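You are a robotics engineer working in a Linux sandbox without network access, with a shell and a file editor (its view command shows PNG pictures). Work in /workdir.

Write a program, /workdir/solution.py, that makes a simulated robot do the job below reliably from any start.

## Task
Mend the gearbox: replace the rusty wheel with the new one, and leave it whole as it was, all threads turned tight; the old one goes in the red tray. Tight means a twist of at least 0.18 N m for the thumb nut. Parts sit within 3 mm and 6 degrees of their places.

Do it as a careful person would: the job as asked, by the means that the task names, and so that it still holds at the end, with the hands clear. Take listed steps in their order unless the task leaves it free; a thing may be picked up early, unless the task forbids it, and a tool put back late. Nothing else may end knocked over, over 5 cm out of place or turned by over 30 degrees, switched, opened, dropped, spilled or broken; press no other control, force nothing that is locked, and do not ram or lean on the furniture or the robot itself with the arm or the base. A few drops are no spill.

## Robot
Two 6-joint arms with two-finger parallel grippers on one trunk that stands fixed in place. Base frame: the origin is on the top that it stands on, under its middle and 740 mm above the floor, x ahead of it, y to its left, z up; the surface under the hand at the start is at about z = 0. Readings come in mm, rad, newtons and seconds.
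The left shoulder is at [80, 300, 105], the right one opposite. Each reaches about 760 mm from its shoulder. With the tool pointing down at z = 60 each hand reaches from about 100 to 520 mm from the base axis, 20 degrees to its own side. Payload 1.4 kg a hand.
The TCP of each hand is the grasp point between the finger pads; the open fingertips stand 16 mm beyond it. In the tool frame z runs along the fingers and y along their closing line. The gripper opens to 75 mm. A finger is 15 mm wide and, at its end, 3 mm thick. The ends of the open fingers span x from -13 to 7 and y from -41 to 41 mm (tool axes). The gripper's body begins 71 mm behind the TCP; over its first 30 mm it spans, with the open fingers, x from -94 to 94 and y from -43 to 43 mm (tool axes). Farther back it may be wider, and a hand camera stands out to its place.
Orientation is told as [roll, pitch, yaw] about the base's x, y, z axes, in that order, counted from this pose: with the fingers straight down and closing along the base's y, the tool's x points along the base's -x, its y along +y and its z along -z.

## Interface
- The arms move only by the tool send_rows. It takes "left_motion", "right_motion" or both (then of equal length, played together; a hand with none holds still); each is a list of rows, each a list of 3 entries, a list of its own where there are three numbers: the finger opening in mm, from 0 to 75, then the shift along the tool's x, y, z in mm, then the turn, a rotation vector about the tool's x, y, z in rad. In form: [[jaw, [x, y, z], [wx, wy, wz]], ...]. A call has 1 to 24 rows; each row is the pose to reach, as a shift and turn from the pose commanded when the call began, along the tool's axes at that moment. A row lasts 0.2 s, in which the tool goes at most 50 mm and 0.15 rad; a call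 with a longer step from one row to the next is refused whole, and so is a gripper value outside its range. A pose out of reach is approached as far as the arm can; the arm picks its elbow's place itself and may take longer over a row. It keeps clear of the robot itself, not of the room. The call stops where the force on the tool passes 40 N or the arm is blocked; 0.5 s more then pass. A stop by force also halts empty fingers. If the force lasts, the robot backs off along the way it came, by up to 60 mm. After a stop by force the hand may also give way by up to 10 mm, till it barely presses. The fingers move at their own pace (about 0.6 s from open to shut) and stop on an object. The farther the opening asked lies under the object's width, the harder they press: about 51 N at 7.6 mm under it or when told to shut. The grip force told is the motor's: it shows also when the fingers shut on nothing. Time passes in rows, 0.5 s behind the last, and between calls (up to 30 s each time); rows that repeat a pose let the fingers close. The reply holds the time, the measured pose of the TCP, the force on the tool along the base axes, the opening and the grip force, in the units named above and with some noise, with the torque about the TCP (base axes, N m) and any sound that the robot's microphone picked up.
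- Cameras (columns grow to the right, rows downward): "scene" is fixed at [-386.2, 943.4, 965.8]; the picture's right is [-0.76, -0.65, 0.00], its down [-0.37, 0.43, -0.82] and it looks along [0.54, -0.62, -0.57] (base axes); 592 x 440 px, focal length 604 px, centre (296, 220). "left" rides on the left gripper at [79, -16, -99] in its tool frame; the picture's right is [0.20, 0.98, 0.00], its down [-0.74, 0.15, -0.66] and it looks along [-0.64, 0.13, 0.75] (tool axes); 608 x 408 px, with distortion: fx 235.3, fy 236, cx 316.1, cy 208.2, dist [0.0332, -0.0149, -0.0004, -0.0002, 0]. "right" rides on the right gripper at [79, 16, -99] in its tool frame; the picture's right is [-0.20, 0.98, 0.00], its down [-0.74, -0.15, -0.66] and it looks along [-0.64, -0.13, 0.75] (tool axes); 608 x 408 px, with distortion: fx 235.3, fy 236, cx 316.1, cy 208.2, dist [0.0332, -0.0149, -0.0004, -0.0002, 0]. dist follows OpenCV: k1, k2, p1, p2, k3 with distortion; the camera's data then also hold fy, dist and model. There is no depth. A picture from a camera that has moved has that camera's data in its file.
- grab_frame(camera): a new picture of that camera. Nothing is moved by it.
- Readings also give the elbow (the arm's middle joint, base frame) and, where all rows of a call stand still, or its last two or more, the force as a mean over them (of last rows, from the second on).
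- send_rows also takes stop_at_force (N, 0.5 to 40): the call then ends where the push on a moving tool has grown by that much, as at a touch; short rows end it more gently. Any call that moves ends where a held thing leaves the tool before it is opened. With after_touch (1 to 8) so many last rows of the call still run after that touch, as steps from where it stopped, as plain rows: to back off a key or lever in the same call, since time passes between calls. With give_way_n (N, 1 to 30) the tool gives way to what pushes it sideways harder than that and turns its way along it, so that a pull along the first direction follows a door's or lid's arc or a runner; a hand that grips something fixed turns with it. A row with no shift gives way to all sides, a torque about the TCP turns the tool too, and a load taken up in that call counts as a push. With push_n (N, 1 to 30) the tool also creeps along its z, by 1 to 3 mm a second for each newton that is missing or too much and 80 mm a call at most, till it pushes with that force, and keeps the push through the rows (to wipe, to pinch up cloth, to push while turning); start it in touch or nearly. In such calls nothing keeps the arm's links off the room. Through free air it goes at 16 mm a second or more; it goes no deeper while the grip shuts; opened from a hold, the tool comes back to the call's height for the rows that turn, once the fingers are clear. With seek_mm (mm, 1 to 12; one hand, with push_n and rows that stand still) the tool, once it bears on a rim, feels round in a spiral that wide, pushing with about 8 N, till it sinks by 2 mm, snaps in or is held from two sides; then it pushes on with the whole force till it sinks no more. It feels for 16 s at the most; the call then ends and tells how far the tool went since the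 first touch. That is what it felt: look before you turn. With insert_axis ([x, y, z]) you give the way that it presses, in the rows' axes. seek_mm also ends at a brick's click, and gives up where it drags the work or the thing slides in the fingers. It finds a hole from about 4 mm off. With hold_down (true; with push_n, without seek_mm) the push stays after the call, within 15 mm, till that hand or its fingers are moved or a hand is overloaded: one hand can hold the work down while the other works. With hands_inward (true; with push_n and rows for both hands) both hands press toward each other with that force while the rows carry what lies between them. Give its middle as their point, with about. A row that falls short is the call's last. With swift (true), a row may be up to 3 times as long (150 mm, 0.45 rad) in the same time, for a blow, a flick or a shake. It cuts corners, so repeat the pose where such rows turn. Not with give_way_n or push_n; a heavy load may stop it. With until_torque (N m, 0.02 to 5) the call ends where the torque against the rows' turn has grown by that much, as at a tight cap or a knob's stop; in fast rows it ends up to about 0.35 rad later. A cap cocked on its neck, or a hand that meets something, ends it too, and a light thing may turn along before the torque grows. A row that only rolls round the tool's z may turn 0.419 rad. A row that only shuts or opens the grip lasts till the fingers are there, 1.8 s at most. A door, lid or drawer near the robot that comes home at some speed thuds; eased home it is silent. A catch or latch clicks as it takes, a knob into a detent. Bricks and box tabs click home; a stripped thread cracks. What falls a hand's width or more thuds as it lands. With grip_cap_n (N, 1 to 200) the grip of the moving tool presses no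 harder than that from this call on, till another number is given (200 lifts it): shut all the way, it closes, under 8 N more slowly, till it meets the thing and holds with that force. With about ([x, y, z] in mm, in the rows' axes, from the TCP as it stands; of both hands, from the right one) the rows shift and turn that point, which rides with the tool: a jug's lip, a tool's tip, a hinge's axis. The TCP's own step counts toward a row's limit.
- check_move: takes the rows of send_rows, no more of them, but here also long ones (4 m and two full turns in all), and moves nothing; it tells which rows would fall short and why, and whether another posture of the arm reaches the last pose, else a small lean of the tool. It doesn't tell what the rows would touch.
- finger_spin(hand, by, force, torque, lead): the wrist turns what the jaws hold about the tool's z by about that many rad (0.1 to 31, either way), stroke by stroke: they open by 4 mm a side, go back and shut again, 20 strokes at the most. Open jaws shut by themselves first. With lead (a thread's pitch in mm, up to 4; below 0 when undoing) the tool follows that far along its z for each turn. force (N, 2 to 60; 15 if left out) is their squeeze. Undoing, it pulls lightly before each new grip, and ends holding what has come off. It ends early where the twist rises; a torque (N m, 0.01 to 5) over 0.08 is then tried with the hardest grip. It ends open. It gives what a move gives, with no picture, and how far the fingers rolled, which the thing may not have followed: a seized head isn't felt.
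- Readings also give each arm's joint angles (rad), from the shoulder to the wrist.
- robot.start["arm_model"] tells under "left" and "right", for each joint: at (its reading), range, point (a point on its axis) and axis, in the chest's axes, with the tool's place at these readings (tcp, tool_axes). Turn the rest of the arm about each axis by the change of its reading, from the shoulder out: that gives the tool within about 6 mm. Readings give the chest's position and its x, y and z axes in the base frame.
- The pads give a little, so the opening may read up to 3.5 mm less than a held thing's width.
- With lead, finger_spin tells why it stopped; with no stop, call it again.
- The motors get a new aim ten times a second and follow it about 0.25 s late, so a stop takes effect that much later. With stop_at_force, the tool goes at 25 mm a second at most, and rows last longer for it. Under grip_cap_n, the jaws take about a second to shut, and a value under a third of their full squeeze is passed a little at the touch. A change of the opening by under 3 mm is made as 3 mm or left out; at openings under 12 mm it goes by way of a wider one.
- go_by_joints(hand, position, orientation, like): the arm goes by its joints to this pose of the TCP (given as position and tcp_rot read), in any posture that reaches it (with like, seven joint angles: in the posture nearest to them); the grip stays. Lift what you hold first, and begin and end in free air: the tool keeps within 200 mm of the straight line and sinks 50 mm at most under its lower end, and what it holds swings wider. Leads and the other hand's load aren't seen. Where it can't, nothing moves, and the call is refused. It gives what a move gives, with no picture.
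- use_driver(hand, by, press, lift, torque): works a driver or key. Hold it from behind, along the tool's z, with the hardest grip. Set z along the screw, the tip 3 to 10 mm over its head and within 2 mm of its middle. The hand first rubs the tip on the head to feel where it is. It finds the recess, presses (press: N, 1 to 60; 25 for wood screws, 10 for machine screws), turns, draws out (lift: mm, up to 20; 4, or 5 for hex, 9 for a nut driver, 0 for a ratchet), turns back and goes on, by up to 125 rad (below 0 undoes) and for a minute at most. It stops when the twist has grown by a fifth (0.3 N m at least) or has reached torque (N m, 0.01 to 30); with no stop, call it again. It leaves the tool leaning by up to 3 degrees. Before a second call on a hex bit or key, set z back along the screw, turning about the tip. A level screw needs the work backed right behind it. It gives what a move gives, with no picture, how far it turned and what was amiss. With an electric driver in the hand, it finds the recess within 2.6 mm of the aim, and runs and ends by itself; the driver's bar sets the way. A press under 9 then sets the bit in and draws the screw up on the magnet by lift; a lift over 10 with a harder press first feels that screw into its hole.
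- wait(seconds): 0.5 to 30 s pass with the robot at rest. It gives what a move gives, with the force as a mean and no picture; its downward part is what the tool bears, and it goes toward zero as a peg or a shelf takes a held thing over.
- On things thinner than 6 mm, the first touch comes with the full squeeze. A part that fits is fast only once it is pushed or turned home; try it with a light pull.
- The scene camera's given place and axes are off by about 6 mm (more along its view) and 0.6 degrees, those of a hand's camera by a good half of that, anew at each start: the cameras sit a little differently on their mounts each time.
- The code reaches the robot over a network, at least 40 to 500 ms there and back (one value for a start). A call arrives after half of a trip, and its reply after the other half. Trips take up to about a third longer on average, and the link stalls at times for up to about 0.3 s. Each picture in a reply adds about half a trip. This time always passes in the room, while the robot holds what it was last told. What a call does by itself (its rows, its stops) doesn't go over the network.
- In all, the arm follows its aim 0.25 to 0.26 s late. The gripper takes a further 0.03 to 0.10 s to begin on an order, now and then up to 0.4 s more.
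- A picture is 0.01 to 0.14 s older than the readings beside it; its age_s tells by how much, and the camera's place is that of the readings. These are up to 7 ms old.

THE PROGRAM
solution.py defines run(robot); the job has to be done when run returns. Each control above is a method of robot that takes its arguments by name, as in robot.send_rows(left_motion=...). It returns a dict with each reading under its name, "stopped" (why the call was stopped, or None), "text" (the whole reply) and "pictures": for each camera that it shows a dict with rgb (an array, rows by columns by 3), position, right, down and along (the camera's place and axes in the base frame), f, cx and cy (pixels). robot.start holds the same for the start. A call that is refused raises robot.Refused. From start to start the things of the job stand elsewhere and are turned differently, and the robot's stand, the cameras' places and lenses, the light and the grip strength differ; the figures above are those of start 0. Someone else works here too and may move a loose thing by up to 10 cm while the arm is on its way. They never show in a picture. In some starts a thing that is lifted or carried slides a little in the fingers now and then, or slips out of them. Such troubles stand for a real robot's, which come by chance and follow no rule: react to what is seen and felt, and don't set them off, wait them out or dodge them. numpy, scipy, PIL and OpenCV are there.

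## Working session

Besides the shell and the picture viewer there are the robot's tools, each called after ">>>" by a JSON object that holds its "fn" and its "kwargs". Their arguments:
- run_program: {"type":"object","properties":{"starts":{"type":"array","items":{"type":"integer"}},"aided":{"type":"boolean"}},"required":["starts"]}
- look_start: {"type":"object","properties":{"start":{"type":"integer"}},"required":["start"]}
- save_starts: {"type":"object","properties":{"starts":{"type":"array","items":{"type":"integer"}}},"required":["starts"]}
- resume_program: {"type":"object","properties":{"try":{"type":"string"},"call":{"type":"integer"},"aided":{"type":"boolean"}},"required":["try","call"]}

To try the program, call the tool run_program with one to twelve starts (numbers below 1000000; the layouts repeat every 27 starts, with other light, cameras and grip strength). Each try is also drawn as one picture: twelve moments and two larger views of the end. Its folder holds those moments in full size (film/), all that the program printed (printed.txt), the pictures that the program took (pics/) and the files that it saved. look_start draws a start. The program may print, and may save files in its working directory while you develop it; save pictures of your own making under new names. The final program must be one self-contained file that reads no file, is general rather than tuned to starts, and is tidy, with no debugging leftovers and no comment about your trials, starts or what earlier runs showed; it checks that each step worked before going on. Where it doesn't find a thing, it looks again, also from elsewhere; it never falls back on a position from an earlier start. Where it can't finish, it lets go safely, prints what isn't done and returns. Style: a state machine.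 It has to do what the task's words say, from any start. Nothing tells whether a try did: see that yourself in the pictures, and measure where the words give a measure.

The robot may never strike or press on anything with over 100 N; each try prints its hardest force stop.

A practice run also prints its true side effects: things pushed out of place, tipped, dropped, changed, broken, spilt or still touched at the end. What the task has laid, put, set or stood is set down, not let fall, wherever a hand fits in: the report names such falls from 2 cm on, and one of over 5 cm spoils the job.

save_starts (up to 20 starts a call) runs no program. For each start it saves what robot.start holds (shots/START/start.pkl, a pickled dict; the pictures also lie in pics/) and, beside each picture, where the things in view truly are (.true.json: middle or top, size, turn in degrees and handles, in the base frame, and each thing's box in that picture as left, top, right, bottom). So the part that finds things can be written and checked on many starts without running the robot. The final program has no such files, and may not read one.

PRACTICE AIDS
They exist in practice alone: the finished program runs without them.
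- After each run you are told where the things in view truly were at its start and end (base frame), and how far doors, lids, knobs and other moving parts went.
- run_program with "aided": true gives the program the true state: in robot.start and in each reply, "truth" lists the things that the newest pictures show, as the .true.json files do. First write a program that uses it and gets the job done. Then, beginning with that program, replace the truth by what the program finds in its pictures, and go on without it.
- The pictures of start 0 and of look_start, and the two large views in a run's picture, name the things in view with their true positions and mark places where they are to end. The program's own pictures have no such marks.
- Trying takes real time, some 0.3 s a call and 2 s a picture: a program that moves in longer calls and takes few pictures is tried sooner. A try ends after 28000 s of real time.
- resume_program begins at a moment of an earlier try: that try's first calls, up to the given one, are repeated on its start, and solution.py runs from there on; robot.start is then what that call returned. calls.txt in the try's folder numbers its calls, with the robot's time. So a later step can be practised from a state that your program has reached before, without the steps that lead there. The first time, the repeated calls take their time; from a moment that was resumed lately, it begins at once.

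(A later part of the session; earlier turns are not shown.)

View /tmp/g.png

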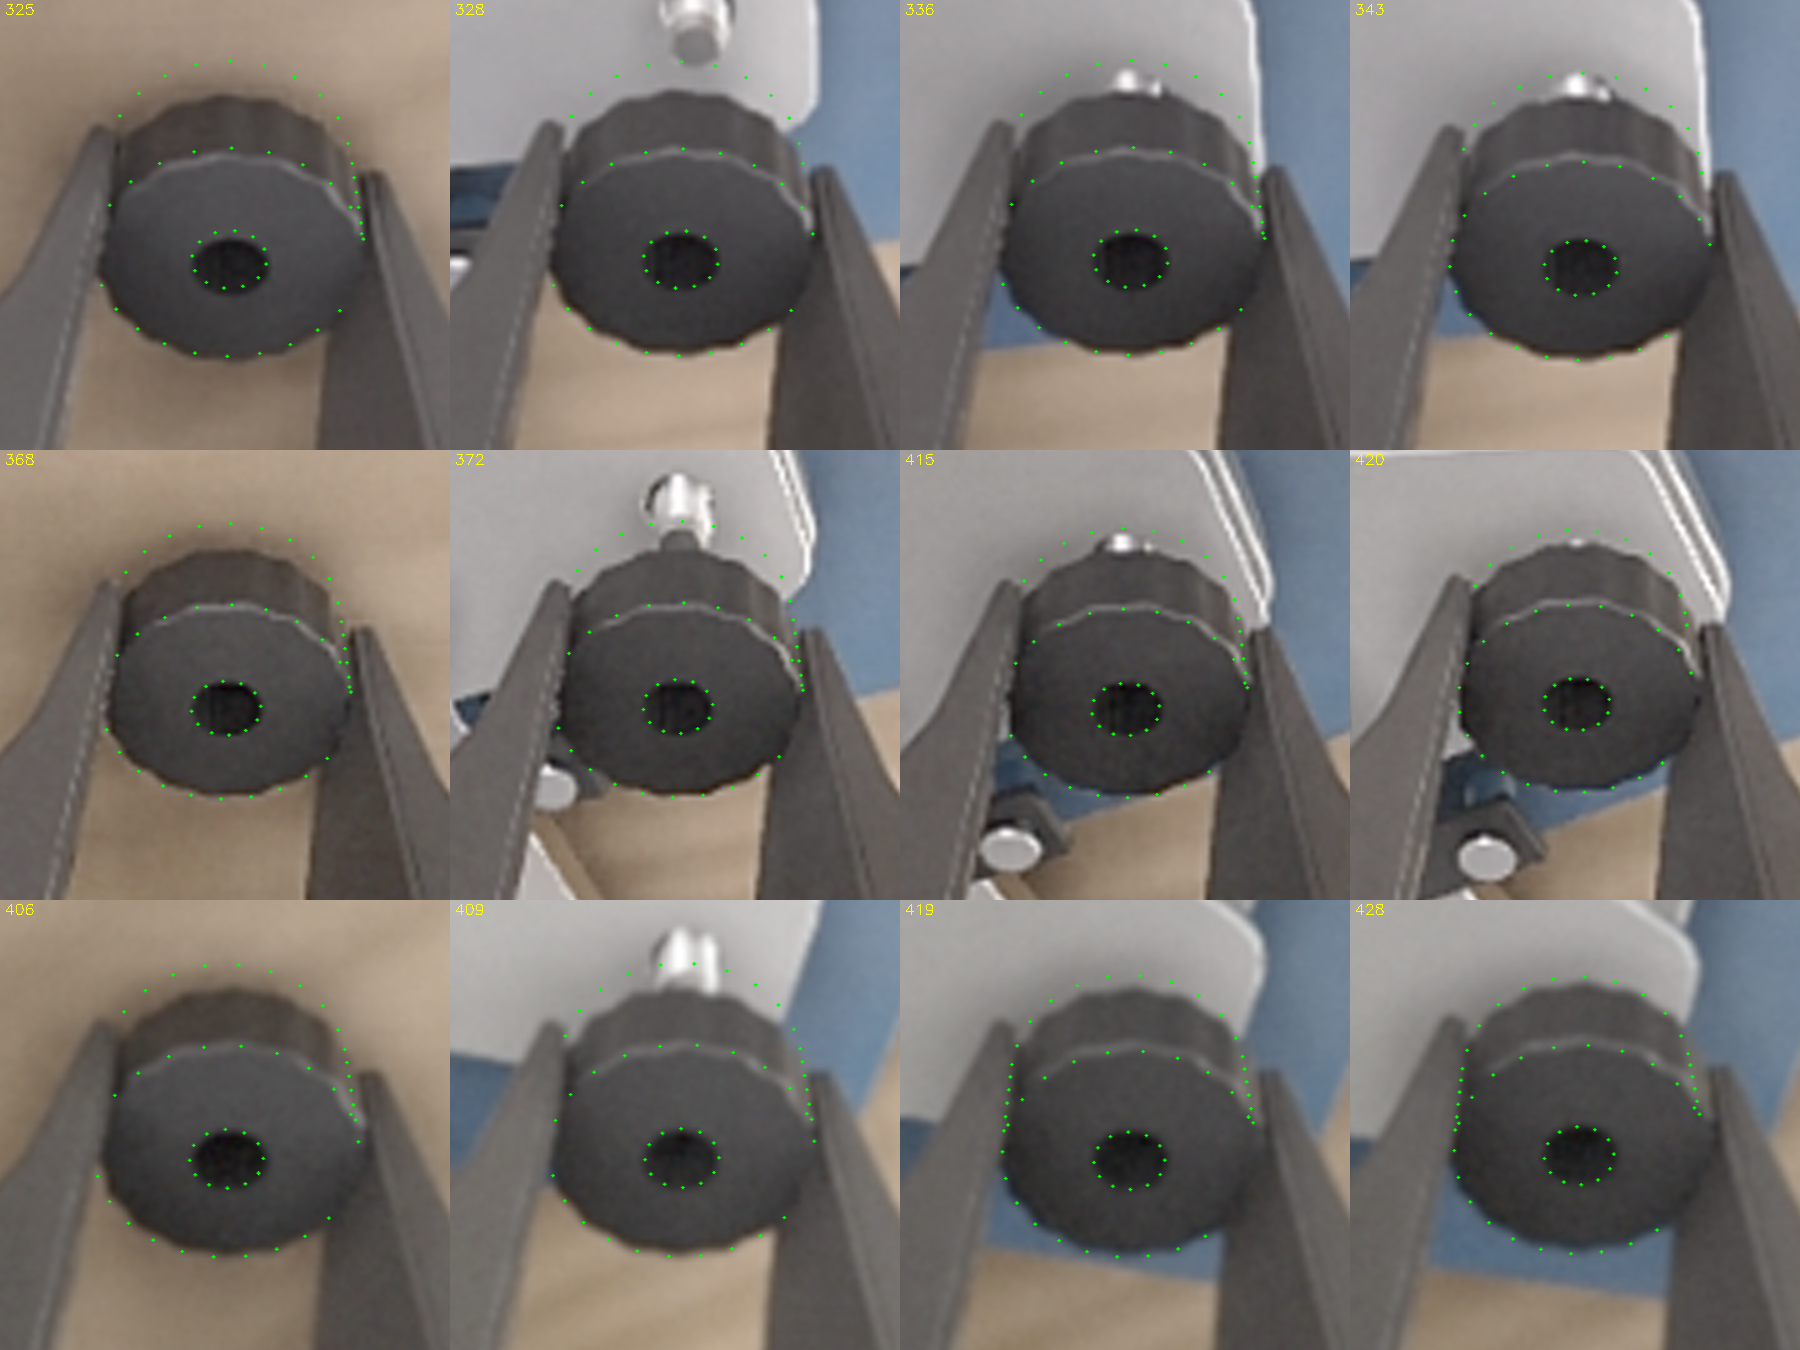

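```bash
cd /workdir && wc -l src/*.py dev/*.py && cat src/10_geom.py src/20_shape.py src/30_parts.py
```

```text
   110 src/10_geom.py
   107 src/20_shape.py
    72 src/30_parts.py
   262 src/40_vision.py
   299 src/50_arm.py
   240 src/60_cell.py
   300 src/70_moves.py
   151 src/80_fit.py
   180 src/90_job.py
    21 dev/an1.py
    40 dev/ba0.py
    21 dev/ba1.py
     4 dev/core.py
    14 dev/crop.py
   101 dev/dbg.py
    20 dev/e1.py
     9 dev/e2.py
    10 dev/e3.py
    14 dev/e4.py
    21 dev/e5.py
    13 dev/fing.py
    83 dev/fing2.py
    24 dev/geo.py
     8 dev/grid.py
    32 dev/kin.py
    61 dev/lab.py
    39 dev/lib0.py
   110 dev/lib1.py
    16 dev/looks.py
    11 dev/m3.py
    13 dev/map.py
    17 dev/model1.py
    19 dev/ov.py
    11 dev/plays.py
   110 dev/pm.py
    22 dev/selfcol.py
     1 dev/survey_only.py
    85 dev/vis.py
    29 dev/x1.py
    59 dev/x2.py
    67 dev/x3.py
    20 dev/x4.py
    42 dev/x5.py
  2888 total
"""Swap the rusty wheel of the gearbox for the new one.

Lengths are mm, angles rad, poses 4x4 matrices. The gearbox's frame lies on the table midway
between its two studs, x along them, y toward its handle. Every part has a frame of its own
at the middle of its underside.
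"""
from collections import Counter
from enum import Enum
from functools import cached_property, lru_cache

import cv2
import numpy as np
from scipy.spatial.transform import Rotation

# ---------------------------------------------------------------- geometry

UP = np.array([0.0, 0.0, 1.0])
DOWN = np.diag([-1.0, 1.0, -1.0])


def rodrigues(w):
    return cv2.Rodrigues(np.asarray(w, float))[0]


def rotvec(R):
    return Rotation.from_matrix(R).as_rotvec()


def rot_z(angle):
    return rodrigues(UP * angle)


def frame(R=np.eye(3), p=(0, 0, 0)):
    T = np.eye(4)
    T[:3, :3], T[:3, 3] = R, p
    return T


def flat(x, y, z=0.0, yaw=0.0):
    return frame(rot_z(yaw), (x, y, z))


def inverse(T):
    return frame(T[:3, :3].T, -T[:3, :3].T @ T[:3, 3])


def apply(T, points):
    return np.asarray(points, float) @ T[:3, :3].T + T[:3, 3]


def shifted(T, shift):
    return frame(T[:3, :3], T[:3, 3] + shift)


def raised(T, height):
    return shifted(T, UP * height)


def turned(T, w, about):
    R = rodrigues(w)
    return frame(R, about - R @ about) @ T


def gap(A, B):
    """Shift and turn, along the outer axes, that take pose A to pose B."""
    return np.r_[B[:3, 3] - A[:3, 3], rotvec(B[:3, :3] @ A[:3, :3].T)]


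def nudged(T, step):
    return frame(rodrigues(step[3:]) @ T[:3, :3], T[:3, 3] + step[:3])


def norm(v):
    return np.linalg.norm(v, axis=-1)


def unit(v):
    return v / np.maximum(norm(v), 1e-9)[..., None]


def wrap(angle, period=2 * np.pi):
    return (angle + period / 2) % period - period / 2


def yaw_of(T):
    return np.arctan2(T[1, 0] - T[0, 1], T[0, 0] + T[1, 1])


def pointing(p, heading, lean=0.0):
    """A tool's pose: fingers down, camera on the side opposite the heading, fingertips leant toward it."""
    return frame(rot_z(heading) @ rodrigues([0, -lean, 0]) @ DOWN, p)


def heading_of(tool):
    return yaw_of(tool[:3, :3] @ DOWN)


def tilt_of(T):
    return np.arccos(min(abs(T[2, 2]), 1))


def lattice(*axes):
    return np.stack(np.meshgrid(*axes, indexing="ij"), -1).reshape(-1, len(axes))


def proper(R):
    u, _, vt = np.linalg.svd(R)
    return u @ vt


# ---------------------------------------------------------------- shapes

def circle(radius, centre=(0, 0), n=24, phase=0.0):
    a = np.arange(n) * 2 * np.pi / n + phase
    return np.c_[centre[0] + radius * np.cos(a), centre[1] + radius * np.sin(a)]


def rect(x0, x1, y0, y1):
    return np.array([[x0, y0], [x1, y0], [x1, y1], [x0, y1]], float)


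def rounded(corners, radius, n=4):
    corners, out = np.asarray(corners, float), []
    for a, b, c in zip(np.roll(corners, 1, 0), corners, np.roll(corners, -1, 0)):
        first = np.arctan2(*(b - a)[::-1])
        bend = (np.arctan2(*(c - b)[::-1]) - first) % (2 * np.pi)
        half = first + bend / 2
        middle = b + radius / np.cos(bend / 2) * np.array([-np.sin(half), np.cos(half)])
        out += [middle + radius * np.array([np.sin(t), -np.cos(t)])
                for t in first + bend * np.linspace(0, 1, n)]
    return np.array(out)


class Shape:
    """Points along a thing's edges, and the convex solids that it is made of."""

    def __init__(self):
        self.rows, self.solids, self.hulls = [], [], []

    @cached_property
    def table(self):
        """One row a point: place, tangent, the normals of both faces, is it a crease, weight."""
        return np.array(self.rows).reshape(-1, 14)

    @cached_property
    def skin(self):
        """Points all over the edges of the solids."""
        pairs = [pair for a, b in self.hulls
                 for pair in (*zip(a, b), *zip(a, np.roll(a, 1, 0)), *zip(b, np.roll(b, 1, 0)))]
        points = np.vstack([np.linspace(a, b, 2 + int(norm(b - a) / 7)) for a, b in pairs])
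        return points[np.unique((points / 4).round(), axis=0, return_index=True)[1]]

    @cached_property
    def probes(self):
        """Points inside the shape, and points a little way outside it."""
        grid = lattice(*[np.arange(low - 11, high + 11, 3.0) for low, high in zip(self.skin.min(0), self.skin.max(0))])
        grid = np.random.default_rng(0).permutation(grid[grid[:, 2] > 0])
        depth = self.distance(grid)
        around = grid[(depth > 5) & (depth < 10)][:900]
        return grid[depth < -0.9][:70], around[norm(around[:, None] - self.skin).min(1) > 5]

    def edge(self, a, b, face1, face2, weight, step, crease=False):
        if weight > 0:
            n = max(1, int(norm(b - a) / step + 0.513))
            rest = np.r_[unit(b - a), face1, face2, crease or face1 @ face2 < 0.8, weight]
            self.rows += [np.r_[a + t * (b - a), rest] for t in (np.arange(n) + 0.5) / n]

    def loft(self, rings, weights=None, sides=1.0, step=3.0):
        """Adds the solid between convex outlines, given with their heights from below."""
        V = [np.c_[outline, np.full(len(outline), float(z))] for outline, z in rings]
        n = len(V[0])
        self.hulls += zip(V, V[1:])
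        walls = [unit(np.cross(np.roll(a, -1, 0) - a, b - a)) for a, b in zip(V, V[1:])]
        for a, b, f in zip(V, V[1:], walls):
            self.solids.append((np.vstack([f, UP, -UP]), np.r_[(f * a).sum(1), b[0, 2], -a[0, 2]]))
            for i in range(n):
                self.edge(a[i], b[i], f[i - 1], f[i], sides, min(step, 3.0))
        faces = [np.tile(-UP, (n, 1))] + walls + [np.tile(UP, (n, 1))]
        for k, a in enumerate(V):
            for i in range(n):
                self.edge(a[i], a[(i + 1) % n], faces[k][i], faces[k + 1][i],
                          1.0 if weights is None else weights[k], step)
        return self

    def prism(self, outline, z0, z1, foot=1.0, top=1.0, **options):
        return self.loft([(outline, z0), (outline, z1)], (foot, top), **options)

    def block(self, outline, z0, z1):
        return self.prism(outline, z0, z1, foot=0, top=0, sides=0)

    def mark(self, outline, z, weight=1.0, step=3.0, face=UP):
        V = np.c_[outline, np.full(len(outline), float(z))]
        for a, b in zip(V, np.roll(V, -1, 0)):
            self.edge(a, b, face, face, weight, step, True)
        return self

    def facing(self, eye):
        t = self.table
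        view = unit(eye - t[:, :3])
        f1, f2 = (view * t[:, 6:9]).sum(1), (view * t[:, 9:12]).sum(1)
        return (f1 * f2 < 0) | ((t[:, 12] > 0) & (np.minimum(f1, f2) > 0))

    def hides(self, points, eye, grow):
        hidden = np.zeros(len(points), bool)
        for A, b in self.solids:
            d0, d1 = points @ A.T - b - grow, A @ eye - b - grow
            t = d0 / np.where(d0 == d1, 1e-9, d0 - d1)
            enter = np.where((d0 > 0) & (d1 <= 0), t, 0).max(1)
            leave = np.where((d0 <= 0) & (d1 > 0), t, 1).min(1)
            hidden |= (leave > enter) & ~((d0 > 0) & (d1 > 0)).any(1)
        return hidden

    def distance(self, points):
        """At most the distance of each point from the shape; below zero inside it."""
        return np.min([(points @ A.T - b).max(-1) for A, b in self.solids], 0)


# ---------------------------------------------------------------- the gearbox and its parts

STUDS, AXLE, SHAFT, KNOB = (-74.0, 74.0), -21.25, 21.25, (-21.3, -25.9)
TOOTH = np.pi / 6
THREAD = 1.25


def housing_shape():
    s = Shape()
    s.prism(rect(-119.5, 119.5, -74.4, 74.4), 0, 10.6, foot=0.5, step=4)
    s.mark(rect(-55.3, 55.3, -65.3, -46.9), 10.6, step=4)
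    s.prism(rounded(rect(-89.8, 89.8, -33.8, 33.8), 13), 10.6, 27.2, foot=0.3, step=4)
    s.prism(rect(-12.7, 12.7, 33.8, 149.8), 18, 23.3, foot=0, step=4)
    s.prism(rect(-33.1, 33.1, 49.1, 66.8), 23.3, 27.6, foot=0)
    for x in (-25.1, 25.1):
        s.prism(circle(5.6, (x, 58), 12), 27.6, 31.1, foot=0)
    for x in STUDS:
        s.prism(circle(9.25, (x, 0), 16), 27.2, 41.6, foot=0.3, top=0.5, sides=0.5)
        s.loft([(circle(r, (x, 0), 12), z) for r, z in ((4, 41.6), (4, 57), (3.05, 58))], (0, 0, 1))
    return s.prism(circle(3.8, (AXLE, 0), 12), 27.2, 43, foot=0, top=0.5, sides=0.5)


def toothed_shape():
    s = Shape().block(circle(17.2, n=12, phase=TOOTH / 2), 0, 11.1)
    flank = np.array([(17.2, -2.8), (21.3, -2.1), (23.7, -0.8), (23.7, 0.8), (21.3, 2.1), (17.2, 2.8)])
    teeth = [flank @ rot_z(k * TOOTH)[:2, :2].T for k in range(12)]
    s.mark(np.vstack(teeth), 11.1, step=2.5)
    s.hulls.append(tuple(np.c_[circle(23.7), np.full(24, z)] for z in (0, 11.1)))
    return s


def wheel_shape():
    return toothed_shape().loft([(circle(r, n=16), z) for r, z in ((10.4, 11.1), (10.2, 32), (8.8, 34))], (0, 0.5, 0.5))


def brass_shape():
    s = toothed_shape().prism(circle(10.8, n=16), 11.1, 19.4, foot=0, top=0.5, sides=0.5)
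    return s.prism(circle(5, n=12), 19.4, 35.5, foot=0, top=0.5, sides=0.5)


def cover_shape():
    s = Shape()
    outline = [(-90.1, -15.3), (-35.3, -38.2), (-7.3, -38.2), (90.1, -16.5), (90.1, 21.7), (-90.1, 21.7)]
    s.prism(rounded(outline, 7.3, 3), 0, 4.1, foot=0.5, step=4)
    for x, radius in ((STUDS[0], 4.45), (STUDS[1], 4.45), (AXLE, 11.1), (SHAFT, 11.1)):
        s.mark(circle(radius, (x, 0), 16), 4.1)
    s.prism(circle(8.8, KNOB, 16), 4.1, 19.5)
    return s.prism(circle(4.3, KNOB, 12), 19.5, 22, foot=0)


def nut_shape():
    return Shape().prism(circle(14.65), 0, 17).mark(circle(4.2, n=12), 17)


def crank_shape():
    s = Shape().loft([(circle(r), z) for r, z in ((13.05, 0), (13.05, 24), (11.1, 26.2))], (1, 0.7, 0.5))
    s.prism(rect(-7.1, 7.1, 11, 103), 17, 23.2, foot=0, step=4, sides=0)
    knob = ((7, 29), (14.65, 36.7), (14.65, 48.5), (10.65, 52.7))
    return s.loft([(circle(r, (0, 97.2), 16), z) for r, z in knob], (0, 0.5, 0.5, 1))


def tray_shape():
    s = Shape().mark(rounded(rect(-67.2, 67.2, -52.5, 52.5), 10), 31.5, step=6)
    for x0, x1, y0, y1 in ((-67, 67, -52, -48), (-67, 67, 48, 52), (-67, -63, -52, 52), (63, 67, -52, 52)):
        s.block(rect(x0, x1, y0, y1), 0, 31)
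    return s.block(rect(-64, 64, -49, 49), 0, 4)


def pole_shape():
    return Shape().block(circle(55, n=12), 0, 90).block(circle(30, n=12), 90, 400)
```

```bash
cd /workdir && cat src/40_vision.py
```

```text
# ---------------------------------------------------------------- pictures

HUES = {   # ranges of warmth and greenness
    "wood": ((0.14, 0.6), (-0.025, 0.11)),
    "grey": ((-0.25, 0.14), (-0.07, 0.07)),
    "rust": ((0.45, 1.1), (-0.16, -0.015)),
    "red": ((0.45, 9), (-9, -0.16)),
}


class Picture:
    """A picture, its lens, and the pose of its camera."""

    def __init__(self, data):
        rgb = np.asarray(data["rgb"])
        self.height, self.width = rgb.shape[:2]
        self.focal = np.array([data["f"], data.get("fy", data["f"])], float)
        self.centre = np.array([data["cx"], data["cy"]]) - 0.5
        self.lens = np.array(data.get("dist", np.zeros(5)), float)
        self.image = cv2.GaussianBlur(rgb.astype(np.float32), (0, 0), 0.6)
        axes = np.array([data["right"], data["down"], data["along"]], float).T
        self.camera = frame(proper(axes), data["position"])
        self.free_rows = self.height
        self.own = []

    @cached_property
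    def tint(self):
        """Warmth and greenness against the grey of the gripper, and brightness against the whole picture."""
        light = np.log(cv2.GaussianBlur(self.image, (0, 0), 0.8) + 6)
        red, green, blue = light.transpose(2, 0, 1)
        warm, lush, bright = red - blue, green - (red + blue) / 2, light.mean(-1)
        gripper = np.s_[330:, 200:420]
        return warm - np.median(warm[gripper]), lush - np.median(lush[gripper]), bright - np.median(bright[:self.free_rows])

    def hue(self, *names):
        """For each pixel, from 0 to 1, how well it has one of these colours."""
        def within(value, low, high, soft):
            return np.clip(0.5 + np.minimum(value - low, high - value) / soft, 0, 1)
        warm, lush, _ = self.tint
        return np.max([within(warm, *HUES[n][0], 0.08) * within(lush, *HUES[n][1], 0.03) for n in names], 0)

    def covered(self, things):
        """The pixels that the hand, or one of these (shape, pose) pairs, may cover."""
        mask = np.zeros((self.height, self.width), np.uint8)
        mask[self.free_rows:] = 1
        for shape, pose in [*self.own, *things]:
            for rings in shape.hulls:
                local = apply(inverse(self.camera) @ pose, np.vstack(rings))
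                if local[:, 2].min() > 10:
                    cv2.fillConvexPoly(mask, cv2.convexHull(self.pixels(local).clip(-3000, 3000).astype(np.int32)), 1)
        return cv2.dilate(mask, np.ones((7, 7), np.uint8)).astype(np.float32)

    def pixels(self, points):
        """Pixels of points given in the camera's frame."""
        x = points[..., :2] / np.maximum(points[..., 2:], 1.0)
        r = np.minimum((x * x).sum(-1, keepdims=True), 3.0)
        k1, k2, p1, p2 = self.lens[:4]
        bent = x * (1 + k1 * r + k2 * r * r) + 2 * x[..., :1] * x[..., 1:] * [p1, p2] + (r + 2 * x * x) * [p2, p1]
        return bent * self.focal + self.centre

    def project(self, points):
        return self.pixels(apply(inverse(self.camera), points))

    def on_level(self, uv, z):
        """Where the rays of these pixels meet the level z; far off if they don't."""
        uv = np.asarray(uv, float)
        ray = 100 * np.concatenate([(uv - self.centre) / self.focal, np.ones(uv.shape[:-1] + (1,))], -1)
        for _ in range(4):
            ray[..., :2] += (uv - self.pixels(ray)) / self.focal * 100
        ray = ray @ self.camera[:3, :3].T
        return self.camera[:3, 3] + ray * (z - self.camera[2, 3]) / np.minimum(ray[..., 2:], -1.0)

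    def holds(self, uv, margin=3):
        return ((uv > margin).all(-1) & (uv[..., 0] < self.width - 1 - margin)
                & (uv[..., 1] < self.free_rows - 1 - margin))

    def sample(self, uv, image=None):
        uv = uv.astype(np.float32)
        return cv2.remap(self.image if image is None else image, uv[..., 0], uv[..., 1],
                         cv2.INTER_LINEAR, borderMode=cv2.BORDER_REPLICATE)

    def outline(self, points, tangents):
        """Pixels of edge points in the camera's frame, and the edges' normals in the picture."""
        uv = self.pixels(points)
        t = unit(self.pixels(points + 0.1 * tangents) - uv)
        return uv, np.stack([t[..., 1], -t[..., 0]], -1)

    def edges(self, uv, normal, reach, keep=3):
        """Offsets along the normals and strengths of the best few edges near each pixel."""
        steps = np.arange(-reach - 1, reach + 1.01, 0.5)
        line = uv[:, None] + steps[:, None] * normal[:, None]
        along = (normal[:, ::-1] * [-1, 1])[:, None]
        profile = sum(self.sample(line + k * along) for k in (-1, 0, 1)) / 3
        slope = np.sqrt(((profile[:, 2:] - profile[:, :-2]) ** 2).mean(-1)) * self.holds(line[:, 1:-1], 0)
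        a, b, c = slope[:, :-2], slope[:, 1:-1], slope[:, 2:]
        peak = np.where((b > a) & (b >= c), b, 0)
        place = steps[2:-2] + np.clip(0.25 * (c - a) / np.maximum(2 * b - a - c, 1e-6), -0.5, 0.5)
        best = np.argsort(-peak, 1)[:, :keep]
        return np.take_along_axis(place, best, 1), np.take_along_axis(peak, best, 1)

    def sees(self, points, others=()):
        """Which points of the base frame are in the picture and behind none of the (shape, pose) pairs."""
        local = apply(inverse(self.camera), points)
        seen = self.holds(self.pixels(local)) & (local[:, 2] > 20)
        for shape, pose in [*self.own, *others]:
            back = inverse(pose)
            seen[seen] = ~shape.hides(apply(back, points[seen]), apply(back, self.camera[:3, 3]), 0.3)
        return seen

    def visible(self, shape, pose, others=()):
        """The rows of a shape's table that show in the picture."""
        eye = apply(inverse(pose), self.camera[:3, 3])
        rows = shape.table[shape.facing(eye)]
        rows = rows[self.sees(apply(pose, rows[:, :3]), others)]
        return rows[~shape.hides(rows[:, :3], eye, -0.3)]


FINE = ((4, 2.0), (3, 1.1), (2, 0.7))
WIDE = ((9, 4.5), (6, 3.0)) + FINE


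def nearest_edges(places, strengths, guess, width):
    weight = strengths / (strengths + 6) * (strengths > 2) * np.exp(-0.5 * ((places - guess[:, None]) / width) ** 2)
    best = weight.argmax(1)[:, None]
    return np.take_along_axis(places, best, 1)[:, 0], np.take_along_axis(weight, best, 1)[:, 0]


def align(picture, rows_at, pose, slack, stages=FINE, prior=None):
    """Moves a pose till the edges that rows_at(pose) lists lie on the picture's edges.

    slack says how far the pose may stray from the prior (shift and turn in the prior's own axes).
    Returns the pose and the share of the edges that were found.
    """
    prior = pose if prior is None else prior
    stiff = np.diag(1 / np.array(slack, float) ** 2)
    to_camera, share = inverse(picture.camera), 0.0
    axes = to_camera[:3, :3] @ prior[:3, :3]
    for reach, width in stages:
        rows = rows_at(pose)
        if len(rows) < 12:
            return pose, 0.0
        seen = to_camera @ pose
        uv, normal = picture.outline(apply(seen, rows[:, :3]), rows[:, 3:6] @ seen[:3, :3].T)
        places, strengths = picture.edges(uv, normal, reach)
        for _ in range(5):
            seen = to_camera @ pose
            points = apply(seen, rows[:, :3])
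            now = picture.pixels(points)
            off = ((now - uv) * normal).sum(1)
            place, weight = nearest_edges(places, strengths, off, width)
            weight = weight * rows[:, 13]
            pull = np.stack([((picture.pixels(points + 0.01 * e) - now) * normal).sum(1) * 100 for e in np.eye(3)], 1)
            J = np.c_[pull @ axes, np.cross(points - seen[:3, 3], pull) @ axes]
            strayed = (gap(prior, pose).reshape(2, 3) @ prior[:3, :3]).ravel()
            step = np.linalg.solve(J.T @ (J * weight[:, None]) + stiff,
                                   J.T @ (weight * (place - off)) - stiff @ strayed)
            pose = nudged(pose, (step.reshape(2, 3) @ prior[:3, :3].T).ravel())
        share = weight.sum() / rows[:, 13].sum()
    return pose, share


def scatter(score, pose, spread, seed, count=1200, rounds=7):
    """Cross-entropy search about a pose for the best score(rotations, places)."""
    random, spread = np.random.default_rng(seed), np.array(spread, float)
    mean, cov = np.zeros(6), np.diag(spread ** 2)
    for _ in range(rounds):
        X = random.multivariate_normal(mean, cov, count)
        value = score(pose[:3, :3] @ Rotation.from_rotvec(X[:, 3:]).as_matrix(), apply(pose, X[:, :3]))
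        best = X[np.argsort(0.002 * ((X / spread) ** 2).sum(1) - value)[:count // 25]]
        mean, cov = best.mean(0), 0.85 * np.cov(best.T) + 0.15 * cov
    return pose @ frame(rodrigues(mean[3:]), mean[:3])


def blueness(picture):
    red, blue = picture.image[..., 0], picture.image[..., 2]
    return cv2.GaussianBlur(np.clip(((blue - red) / (blue + red + 10) - 0.04) / 0.1, 0, 1), (0, 0), 1.5)


def plate_probes():
    """Points of the gearbox's frame, with +1 where its blue plate shows and -1 where it doesn't."""
    out = []
    for grow, sign in ((-4, 1), (-11, 1), (5, -1), (13, -1)):
        p = Shape().mark(rect(-120 - grow, 120 + grow, -75 - grow, 75 + grow), 10, step=16).table[:, :3]
        handle = (p[:, 1] > 40) & (abs(p[:, 0]) < 36)
        label = (p[:, 1] < 0) & (p[:, 1] > -68) & (abs(p[:, 0]) < 58)
        p = p[~((handle | label) & (sign > 0))]
        out.append(np.c_[p, np.full(len(p), sign)])
    inner = Shape().mark(rect(-50, 50, -61, -52), 10, step=10).mark(rect(-84, 84, -28, 28), 27, step=14)
    inner.mark(rect(-28, 28, 54, 62), 27, step=10)
    return np.vstack(out + [np.c_[inner.table[:, :3], -np.ones(len(inner.rows))]])


def plate_guesses(picture, near=None):
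    """Rough poses of the gearbox, from the blue of its plate."""
    blue, probes, to_camera = blueness(picture), plate_probes(), inverse(picture.camera)

    def score(R, p):
        uv = picture.pixels(apply(to_camera, np.einsum("nij,pj->npi", R, probes[:, :3]) + p[:, None]))
        seen = picture.holds(uv)
        return (np.where(seen, picture.sample(uv, blue), 0.35) * probes[:, 3]).mean(1)

    starts = [] if near is None else [near]
    count, labels, stats, _ = cv2.connectedComponentsWithStats((blue[:picture.free_rows] > 0.5).astype(np.uint8))
    for label in 1 + np.argsort(-stats[1:, cv2.CC_STAT_AREA])[:3]:
        ground = picture.on_level(np.argwhere(labels == label)[::5, ::-1], 10)[:, :2]
        (x, y), size, _ = cv2.minAreaRect(ground.astype(np.float32))
        if stats[label, cv2.CC_STAT_AREA] > 300 and 110 < max(size) < 420:
            grid = lattice(*[np.arange(-60, 61, 12)] * 2, np.arange(0, 6.28, 0.1309))
            value = score(Rotation.from_euler("z", grid[:, 2]).as_matrix(), (grid + [x, y, 0]) * [1, 1, 0])
            dx, dy, yaw = grid[value.argmax()]
            starts += [flat(x + dx, y + dy, 0, yaw), flat(x + dx, y + dy, 0, yaw + np.pi)]
    for seed in (0, 1):
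        for start in starts:
            yield scatter(score, start, [14, 14, 10, 0.06, 0.06, 0.07], seed)


class Finder:
    """Looks in a picture for a shape of some colours, past the things that are known to be there."""

    def __init__(self, picture, shape, hues, known):
        self.picture, self.shape = picture, shape
        self.unseen = picture.covered(known)
        self.hue = cv2.GaussianBlur(picture.hue(*hues), (0, 0), 1.2)

    def scorer(self, near):
        """Tells for poses near this one by how much more the colours fill the outline than what is round it."""
        inside, around = self.shape.probes
        eye = apply(inverse(near), self.picture.camera[:3, 3])
        around = around[~self.shape.hides(around + 2 * (around - eye), eye, 3)][:50]

        def score(R, p):
            shares = []
            for probes, blank in ((inside, 0.6), (around, 0.25)):
                uv = self.picture.project(np.einsum("...ij,pj->...pi", R, probes) + p[:, None])
                seen = self.picture.holds(uv) * (1 - self.picture.sample(uv, self.unseen))
                shares.append((seen * self.picture.sample(uv, self.hue) + (1 - seen) * blank).mean(1))
            return shares[0] - 0.8 * shares[1]
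        return score

    def score(self, pose):
        return self.scorer(pose)(pose[:3, :3], pose[None, :3, 3])[0]

    def guesses(self, spots, stances, count=7):
        """The likeliest poses, of those with one of the stances at one of a grid of spots."""
        uv = self.picture.project(spots + 6 * UP)
        spots = spots[self.picture.holds(uv) & (self.picture.sample(uv, self.hue - self.unseen) > 0.4)]
        scores = np.zeros((len(stances), len(spots)))
        _, patch = np.unique((spots / 90).round(), axis=0, return_inverse=True)
        for members in (patch.ravel() == k for k in np.unique(patch)):
            for i, T in enumerate(stances):
                scores[i, members] = self.scorer(shifted(T, spots[members].mean(0)))(T[:3, :3], spots[members] + T[:3, 3])
        for _ in range(count):
            if scores.max(initial=0) < 0.25:
                return
            stance, spot = np.unravel_index(scores.argmax(), scores.shape)
            scores[np.ix_([norm(gap(T, stances[stance])[3:]) < 0.6 for T in stances], norm(spots - spots[spot]) < 18)] = 0
            pose = shifted(stances[stance], spots[spot])
            pose = scatter(self.scorer(pose), pose, [4, 4, 0.3, 0.004, 0.004, 0.12], 0, 300, 4)
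            if self.picture.holds(self.picture.project(apply(pose, self.shape.skin))).mean() > 0.85:
                yield pose
```

```bash
cd /workdir && cat src/50_arm.py
```

```text
# ---------------------------------------------------------------- arms

class Trouble(Exception):
    """A step did not work."""


# The hand camera in the left tool's frame, and the outline that the left hand's fingers show it
# (side, then corners with the fingers shut). The right hand is their mirror image.
CAMERA = frame(proper(np.array([[0.2030, -0.7385, -0.6430], [0.9792, 0.1532, 0.1332], [0.0, -0.6567, 0.7541]])),
               (79.0, -16.35, -99.1))
FINGER_OUTLINE = (
    (-1, [(5.87, -24.71, -53.04), (6.09, -16.62, -34.23), (6.01, -7.04, -11.36), (5.74, -4.63, 2.72),
          (5.81, -2.18, 16.06), (3.74, -0.09, 18.61), (-5.07, 0.41, 16.49), (-18.12, 0.43, 1.17),
          (-54.31, -2.08, -39.07)]),
    (1, [(-42.81, 2.23, -25.54), (-18.03, 0.63, 1.99), (-5.31, 0.6, 15.91), (5.09, 0.58, 15.82),
         (6.01, 2.99, 15.7), (5.66, 5.62, 2.95), (6.0, 7.8, -11.27), (5.74, 23.5, -48.02), (4.42, 24.84, -59.47)]))
FINGER_SECTIONS = ((-70, -75, 25), (-52, -62, 25), (-11, -31, 8), (16, -6, 3.2))   # z, far x, thickness
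FINGER_NEAR, FINGERTIP, OPEN = 6.2, 16.0, 75.0
NEAREST = 170.0     # nearer to its foot, a hand meets its own arm
GRIPPER_ROW = 292   # the gripper's body fills a hand's picture from here down


@lru_cache(None)
def finger_shape(opening):
    s = Shape()
    for side in (-1, 1):
        s.loft([(rect(far - 1, FINGER_NEAR + 0.7, *sorted([side * opening / 2, side * (opening / 2 + thick + 1)])), z + 0.7)
                for z, far, thick in FINGER_SECTIONS], (0, 0, 0, 0), 0)
    return s


def hand_points(opening):
    return np.vstack([finger_shape(round(opening)).skin, np.c_[circle(100), np.full(24, -71)]])


class Chain:
    """An arm's kinematics."""

    def __init__(self, model, chest):
        self.used = [i for i, axis in enumerate(model["axis"]) if np.any(axis)]
        self.axes = unit(np.array(model["axis"], float)[self.used])
        self.points = np.array(model["point"], float)[self.used] + chest
        self.at, self.range = np.array(model["at"])[self.used], np.array(model["range"])[self.used]
        self.tool = frame(proper(np.array(model["tool_axes"]).T), np.array(model["tcp"]) + chest)
        self.foot = self.points[0, :2]

    def solve(self, q):
        """The tool's pose and its Jacobian."""
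        R, p, axes, points = np.eye(3), np.zeros(3), [], []
        for axis, point, angle in zip(self.axes, self.points, q - self.at):
            axes.append(R @ axis)
            points.append(R @ point + p)
            R = R @ rodrigues(axis * angle)
            p = points[-1] - R @ point
        T = frame(R, p) @ self.tool
        return T, np.vstack([np.cross(axes, T[:3, 3] - np.array(points)).T, np.array(axes).T])

    def pose(self, q):
        return self.solve(q)[0]

    def bearing(self, point):
        return np.arctan2(*(point[:2] - self.foot)[::-1])

    def joints(self, goal):
        """Joint angles for a pose, within their ranges or not; None if there are none."""
        q = np.array([self.bearing(goal[:3, 3]) * self.axes[0, 2], 0.3, 1.7, 1.1, 1.57, 0.0])
        T, J = self.solve(q)
        q[5] = gap(T, goal)[3:] @ J[3:, 5]
        scale = np.array([1, 1, 1, 200, 200, 200.0])
        for _ in range(30):
            T, J = self.solve(q)
            error, J = gap(T, goal) * scale, J * scale[:, None]
            if norm(error) < 0.01:
                return q
            step = np.linalg.solve(J.T @ J + 10 * np.eye(6), J.T @ error)
            q = q + step * min(1, 0.4 / abs(step).max())
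        return None

    def room(self, q):
        """How far the joints are from the nearest end of their ranges, or from a stretched elbow."""
        return min((q - self.range[:, 0]).min(), (self.range[:, 1] - q).min(), q[2] - 0.3)


class Hand:
    """One arm. Poses in and out are true ones; the motors' angles differ from them by offsets."""

    def __init__(self, link, side):
        self.link, self.side = link, side
        start = link.robot.start
        self.chain = Chain(link.models[side], np.array(start["chest position"]))
        self.mirror = np.diag([1.0, 1.0 if side == "left" else -1.0, 1.0])
        self.camera = frame(self.mirror @ CAMERA[:3, :3] @ np.diag([self.mirror[1, 1], 1, 1]), self.mirror @ CAMERA[:3, 3])
        self.offsets, self.calibrated, self.load = np.zeros(6), False, None
        self.aim, self.stopped = self.read_pose(), False
        self.jaw = min(self.opening, OPEN)

    def reading(self, name):
        return self.link.last[f"{self.side}_{name}"]

    @property
    def opening(self):
        return self.reading("opening")

    def read_pose(self):
        return frame(Rotation.from_euler("xyz", self.reading("tcp_rot")).as_matrix() @ DOWN, self.reading("position"))

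    def read_joints(self):
        q = np.array(self.reading("joint angles"))[self.chain.used]
        T, J = self.chain.solve(q)
        return q + 0.7 * np.linalg.solve(J, gap(T, self.read_pose()))

    def pose(self):
        return self.chain.pose(self.read_joints() + self.offsets)

    def motors(self, pose):
        q = self.chain.joints(pose)
        return None if q is None else q - self.offsets

    def room(self, pose):
        q = self.motors(pose)
        return -1.0 if q is None else self.chain.room(q)

    def radius(self, pose):
        return norm(pose[:2, 3] - self.chain.foot)

    def roll(self, pose):
        return wrap(heading_of(pose) - self.chain.bearing(pose[:3, 3]))

    def reaches(self, pose):
        return NEAREST < self.radius(pose) < 620 and self.room(pose) > 0.05

    def strain(self, pose):
        """How awkward a pose is for this arm."""
        radius = self.radius(pose)
        return 0.2 * self.roll(pose) ** 2 + 3 * tilt_of(pose) + max(0, radius - 330, 220 - radius) / 100

    def leaned(self, pose):
        """The pose, with the fingers leant outward as far as it takes to reach it."""
        outward = unit(pose[:2, 3] - self.chain.foot)
        for angle in np.arange(0, 0.8, 0.05):
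            tried = turned(pose, angle * np.array([outward[1], -outward[0], 0]), pose[:3, 3])
            if self.room(tried) > 0.02:
                return tried
        raise Trouble(f"the {self.side} hand can't reach")

    def way(self, start, goal):
        """Poses from one to another, round the arm's foot and within the turn of its wrist."""
        ends = np.array([[*T[:3, 3], self.roll(T), *rotvec(rot_z(-heading_of(T)) @ T[:3, :3] @ DOWN)] for T in (start, goal)])
        span, least = ends[1] - ends[0], min(NEAREST + 20, self.radius(start), self.radius(goal))
        poses = []
        for row in np.linspace(*ends, 2 + int(max(norm(span[:2]) / 25, abs(span[3]) / 0.2))):
            out = row[:2] - self.chain.foot
            p = np.r_[self.chain.foot + unit(out) * max(norm(out), least), row[2]]
            poses.append(frame(rot_z(self.chain.bearing(p) + row[3]) @ rodrigues(row[4:]) @ DOWN, p))
        return poses

    def play(self, aims, jaw=None, **options):
        """Sends the motors through these poses. Returns False if the arm stopped short."""
        jaws = np.broadcast_to(self.jaw if jaw is None else jaw, len(aims)).astype(float)
        for i in range(0, len(aims), 24):
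            steps = [inverse(self.aim) @ aim for aim in aims[i:i + 24]]
            rows = [[float(j), s[:3, 3].tolist(), rotvec(s[:3, :3]).tolist()] for j, s in zip(jaws[i:], steps)]
            self.jaw = rows[-1][0]
            reply = self.link.call("send_rows", **{f"{self.side}_motion": rows}, **options)
            last = aims[i:i + 24][-1]
            self.aim = frame(proper(last[:3, :3]), last[:3, 3])
            self.stopped = bool(reply["stopped"]) or "out of reach" in reply["text"]
            if self.stopped:
                self.aim = self.read_pose()
            self.check_load()
            if self.stopped:
                return False
        return True

    def check_load(self):
        part = self.load
        if part and self.opening < part.width - 5:
            part.lose(self.pose() @ part.held)
            raise Trouble(f"the {part.name} has slipped out")

    def glide(self, *aims, pace=30.0, rest=1, **options):
        """In straight lines through these poses of the motors."""
        rows = []
        for start, aim in zip([self.aim, *aims], aims):
            way = gap(start, aim)
            n = int(np.ceil(max(norm(way[:3]) / pace, norm(way[3:]) / 0.14, 1e-3)))
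            rows += [nudged(start, way * i / n) for i in range(1, n + 1)]
        return self.play(rows + rows[-1:] * rest, **options)

    def aim_for(self, pose):
        q = self.motors(pose)
        if q is None:
            raise Trouble(f"the {self.side} hand can't reach")
        return self.chain.pose(np.clip(q, self.chain.range[:, 0] + 0.012, self.chain.range[:, 1] - 0.012))

    def move(self, pose, **options):
        return self.glide(self.aim_for(pose), **options)

    def shift(self, step, **options):
        """Moves by a shift from where the motors aim, and so keeps what friction and load take off."""
        now = self.pose()
        return self.glide(nudged(self.aim, gap(self.aim_for(now), self.aim_for(shifted(now, step)))), **options)

    def settle(self, pose, within=0.6, depth=1.0, angle=0.016, tries=8):
        """Works against the joints' friction till the hand is at the pose."""
        goal, boost, before = self.aim_for(pose), 1.0, None
        for _ in range(tries):
            error = gap(self.chain.pose(self.read_joints()), goal)
            if norm(error[:2]) < within and abs(error[2]) < depth and norm(error[3:]) < angle:
                return True
            stuck = before is not None and norm(error[:3] - before) < 0.35 * norm(before)
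            boost, before = min(boost * 1.5, 2.0) if stuck else 0.85, error[:3]
            step = np.r_[error[:3] * min(boost, max(1.0, 1.6 / norm(error[:3]))), 0.7 * error[3:]]
            if norm(gap(goal, nudged(self.aim, step))[:3]) > 15 or not self.glide(nudged(self.aim, step), rest=0):
                break
        return False

    def lead(self):
        """How far the motors aim above the hand, which tells how hard it pulls or pushes."""
        return self.aim[2, 3] - self.read_pose()[2, 3]

    def wiggle(self, radius, twist):
        """Circles out and in again, with a twist to and fro."""
        t = np.linspace(0, 1, 25)[1:]
        size, phase = np.minimum(1, np.minimum(2.5 * t, 4 * (1 - t))), 2 * np.pi * 3.7 * t
        steps = np.c_[radius * np.cos(phase), radius * np.sin(phase), np.zeros((24, 3)), twist * np.sin(0.62 * phase)]
        return self.play([nudged(self.aim, step) for step in steps * size[:, None]])

    def roll_span(self, point):
        """The least and the greatest heading of the upright tool at a point."""
        ends = []
        for step in (-0.1, 0.1):
            heading = self.chain.bearing(point)
            while self.room(pointing(point, heading + step)) > 0.06 and abs(heading - self.chain.bearing(point)) < 2.8:
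                heading += step
            ends.append(heading)
        return ends

    def twirl(self, point, start, end, rise=0.0, **options):
        """Rolls the upright tool about the vertical through a point, from one heading to another."""
        n = int(np.ceil(abs(end - start) / 0.39 + 1e-6))
        while True:
            aims = [self.aim_for(pointing(point + UP * rise * t, start + (end - start) * t)) for t in np.linspace(0, 1, n + 1)]
            sideways = max(norm((inverse(a) @ b)[:2, 3]) for a, b in zip(aims, aims[1:]))
            if sideways < 0.95 or abs(end - start) / n < 0.14:
                break
            n = int(n * sideways / 0.95) + 1
        way = gap(self.aim, aims[0])
        steps = int(max(norm(way[:3]) / 30, norm(way[3:]) / 0.14)) + 1
        return self.play([nudged(self.aim, way * i / steps) for i in range(1, steps)] + aims, **options)

    def grip(self, jaw, **options):
        return self.play([self.aim] * 2, jaw, **options)

    def look(self):
        picture = Picture(self.link.call("grab_frame", camera=self.side)["pictures"][self.side])
        picture.free_rows = GRIPPER_ROW
        self.place_camera(picture)
        return picture

    def place_camera(self, picture):
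        tool = self.pose()
        picture.camera, picture.own = tool @ self.camera, [(finger_shape(round(self.opening)), tool)]

    def find_camera(self):
        """Finds how the camera sits on the hand, from the outline of the open fingers."""
        picture, outline = self.look(), Shape()
        for side, corners in FINGER_OUTLINE:
            V = (np.array(corners) + [0, side * self.opening / 2, 0]) @ self.mirror
            for a, b in zip(V, V[1:]):
                outline.edge(a, b, UP, UP, 1.0, max(1.0, norm(b - a) / 10))
        picture.camera, rows = self.camera, outline.table
        points = apply(inverse(self.camera), rows[:, :3])
        _, outward = picture.outline(points, rows[:, 3:6] @ self.camera[:3, :3] * self.mirror[1, 1])
        grid = lattice(*[np.arange(-15, 15.1, 1.5)] * 3)
        uv, light = picture.pixels(points + (grid @ self.camera[:3, :3])[:, None]), picture.image.max(-1) + 10
        contrast = np.log(picture.sample(uv + 2 * outward, light) / picture.sample(uv - 2 * outward, light))
        moved = frame(p=grid[np.clip(contrast, -0.5, 0.5).mean(1).argmax()])
        moved, share = align(picture, lambda _: rows, moved, [4, 4, 4, 0.006, 0.005, 0.005])
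        if share > 0.5:
            self.camera = inverse(moved) @ self.camera
        return share > 0.5


class Link:
    """The robot and its newest readings."""

    def __init__(self, robot):
        self.robot, self.last, self.models = robot, dict(robot.start), robot.start["arm_model"]

    def call(self, name, **arguments):
        try:
            reply = getattr(self.robot, name)(**arguments)
        except self.robot.Refused as refusal:
            raise Trouble(f"{name} was refused: {refusal}") from refusal
        self.last.update(reply)
        return reply
```

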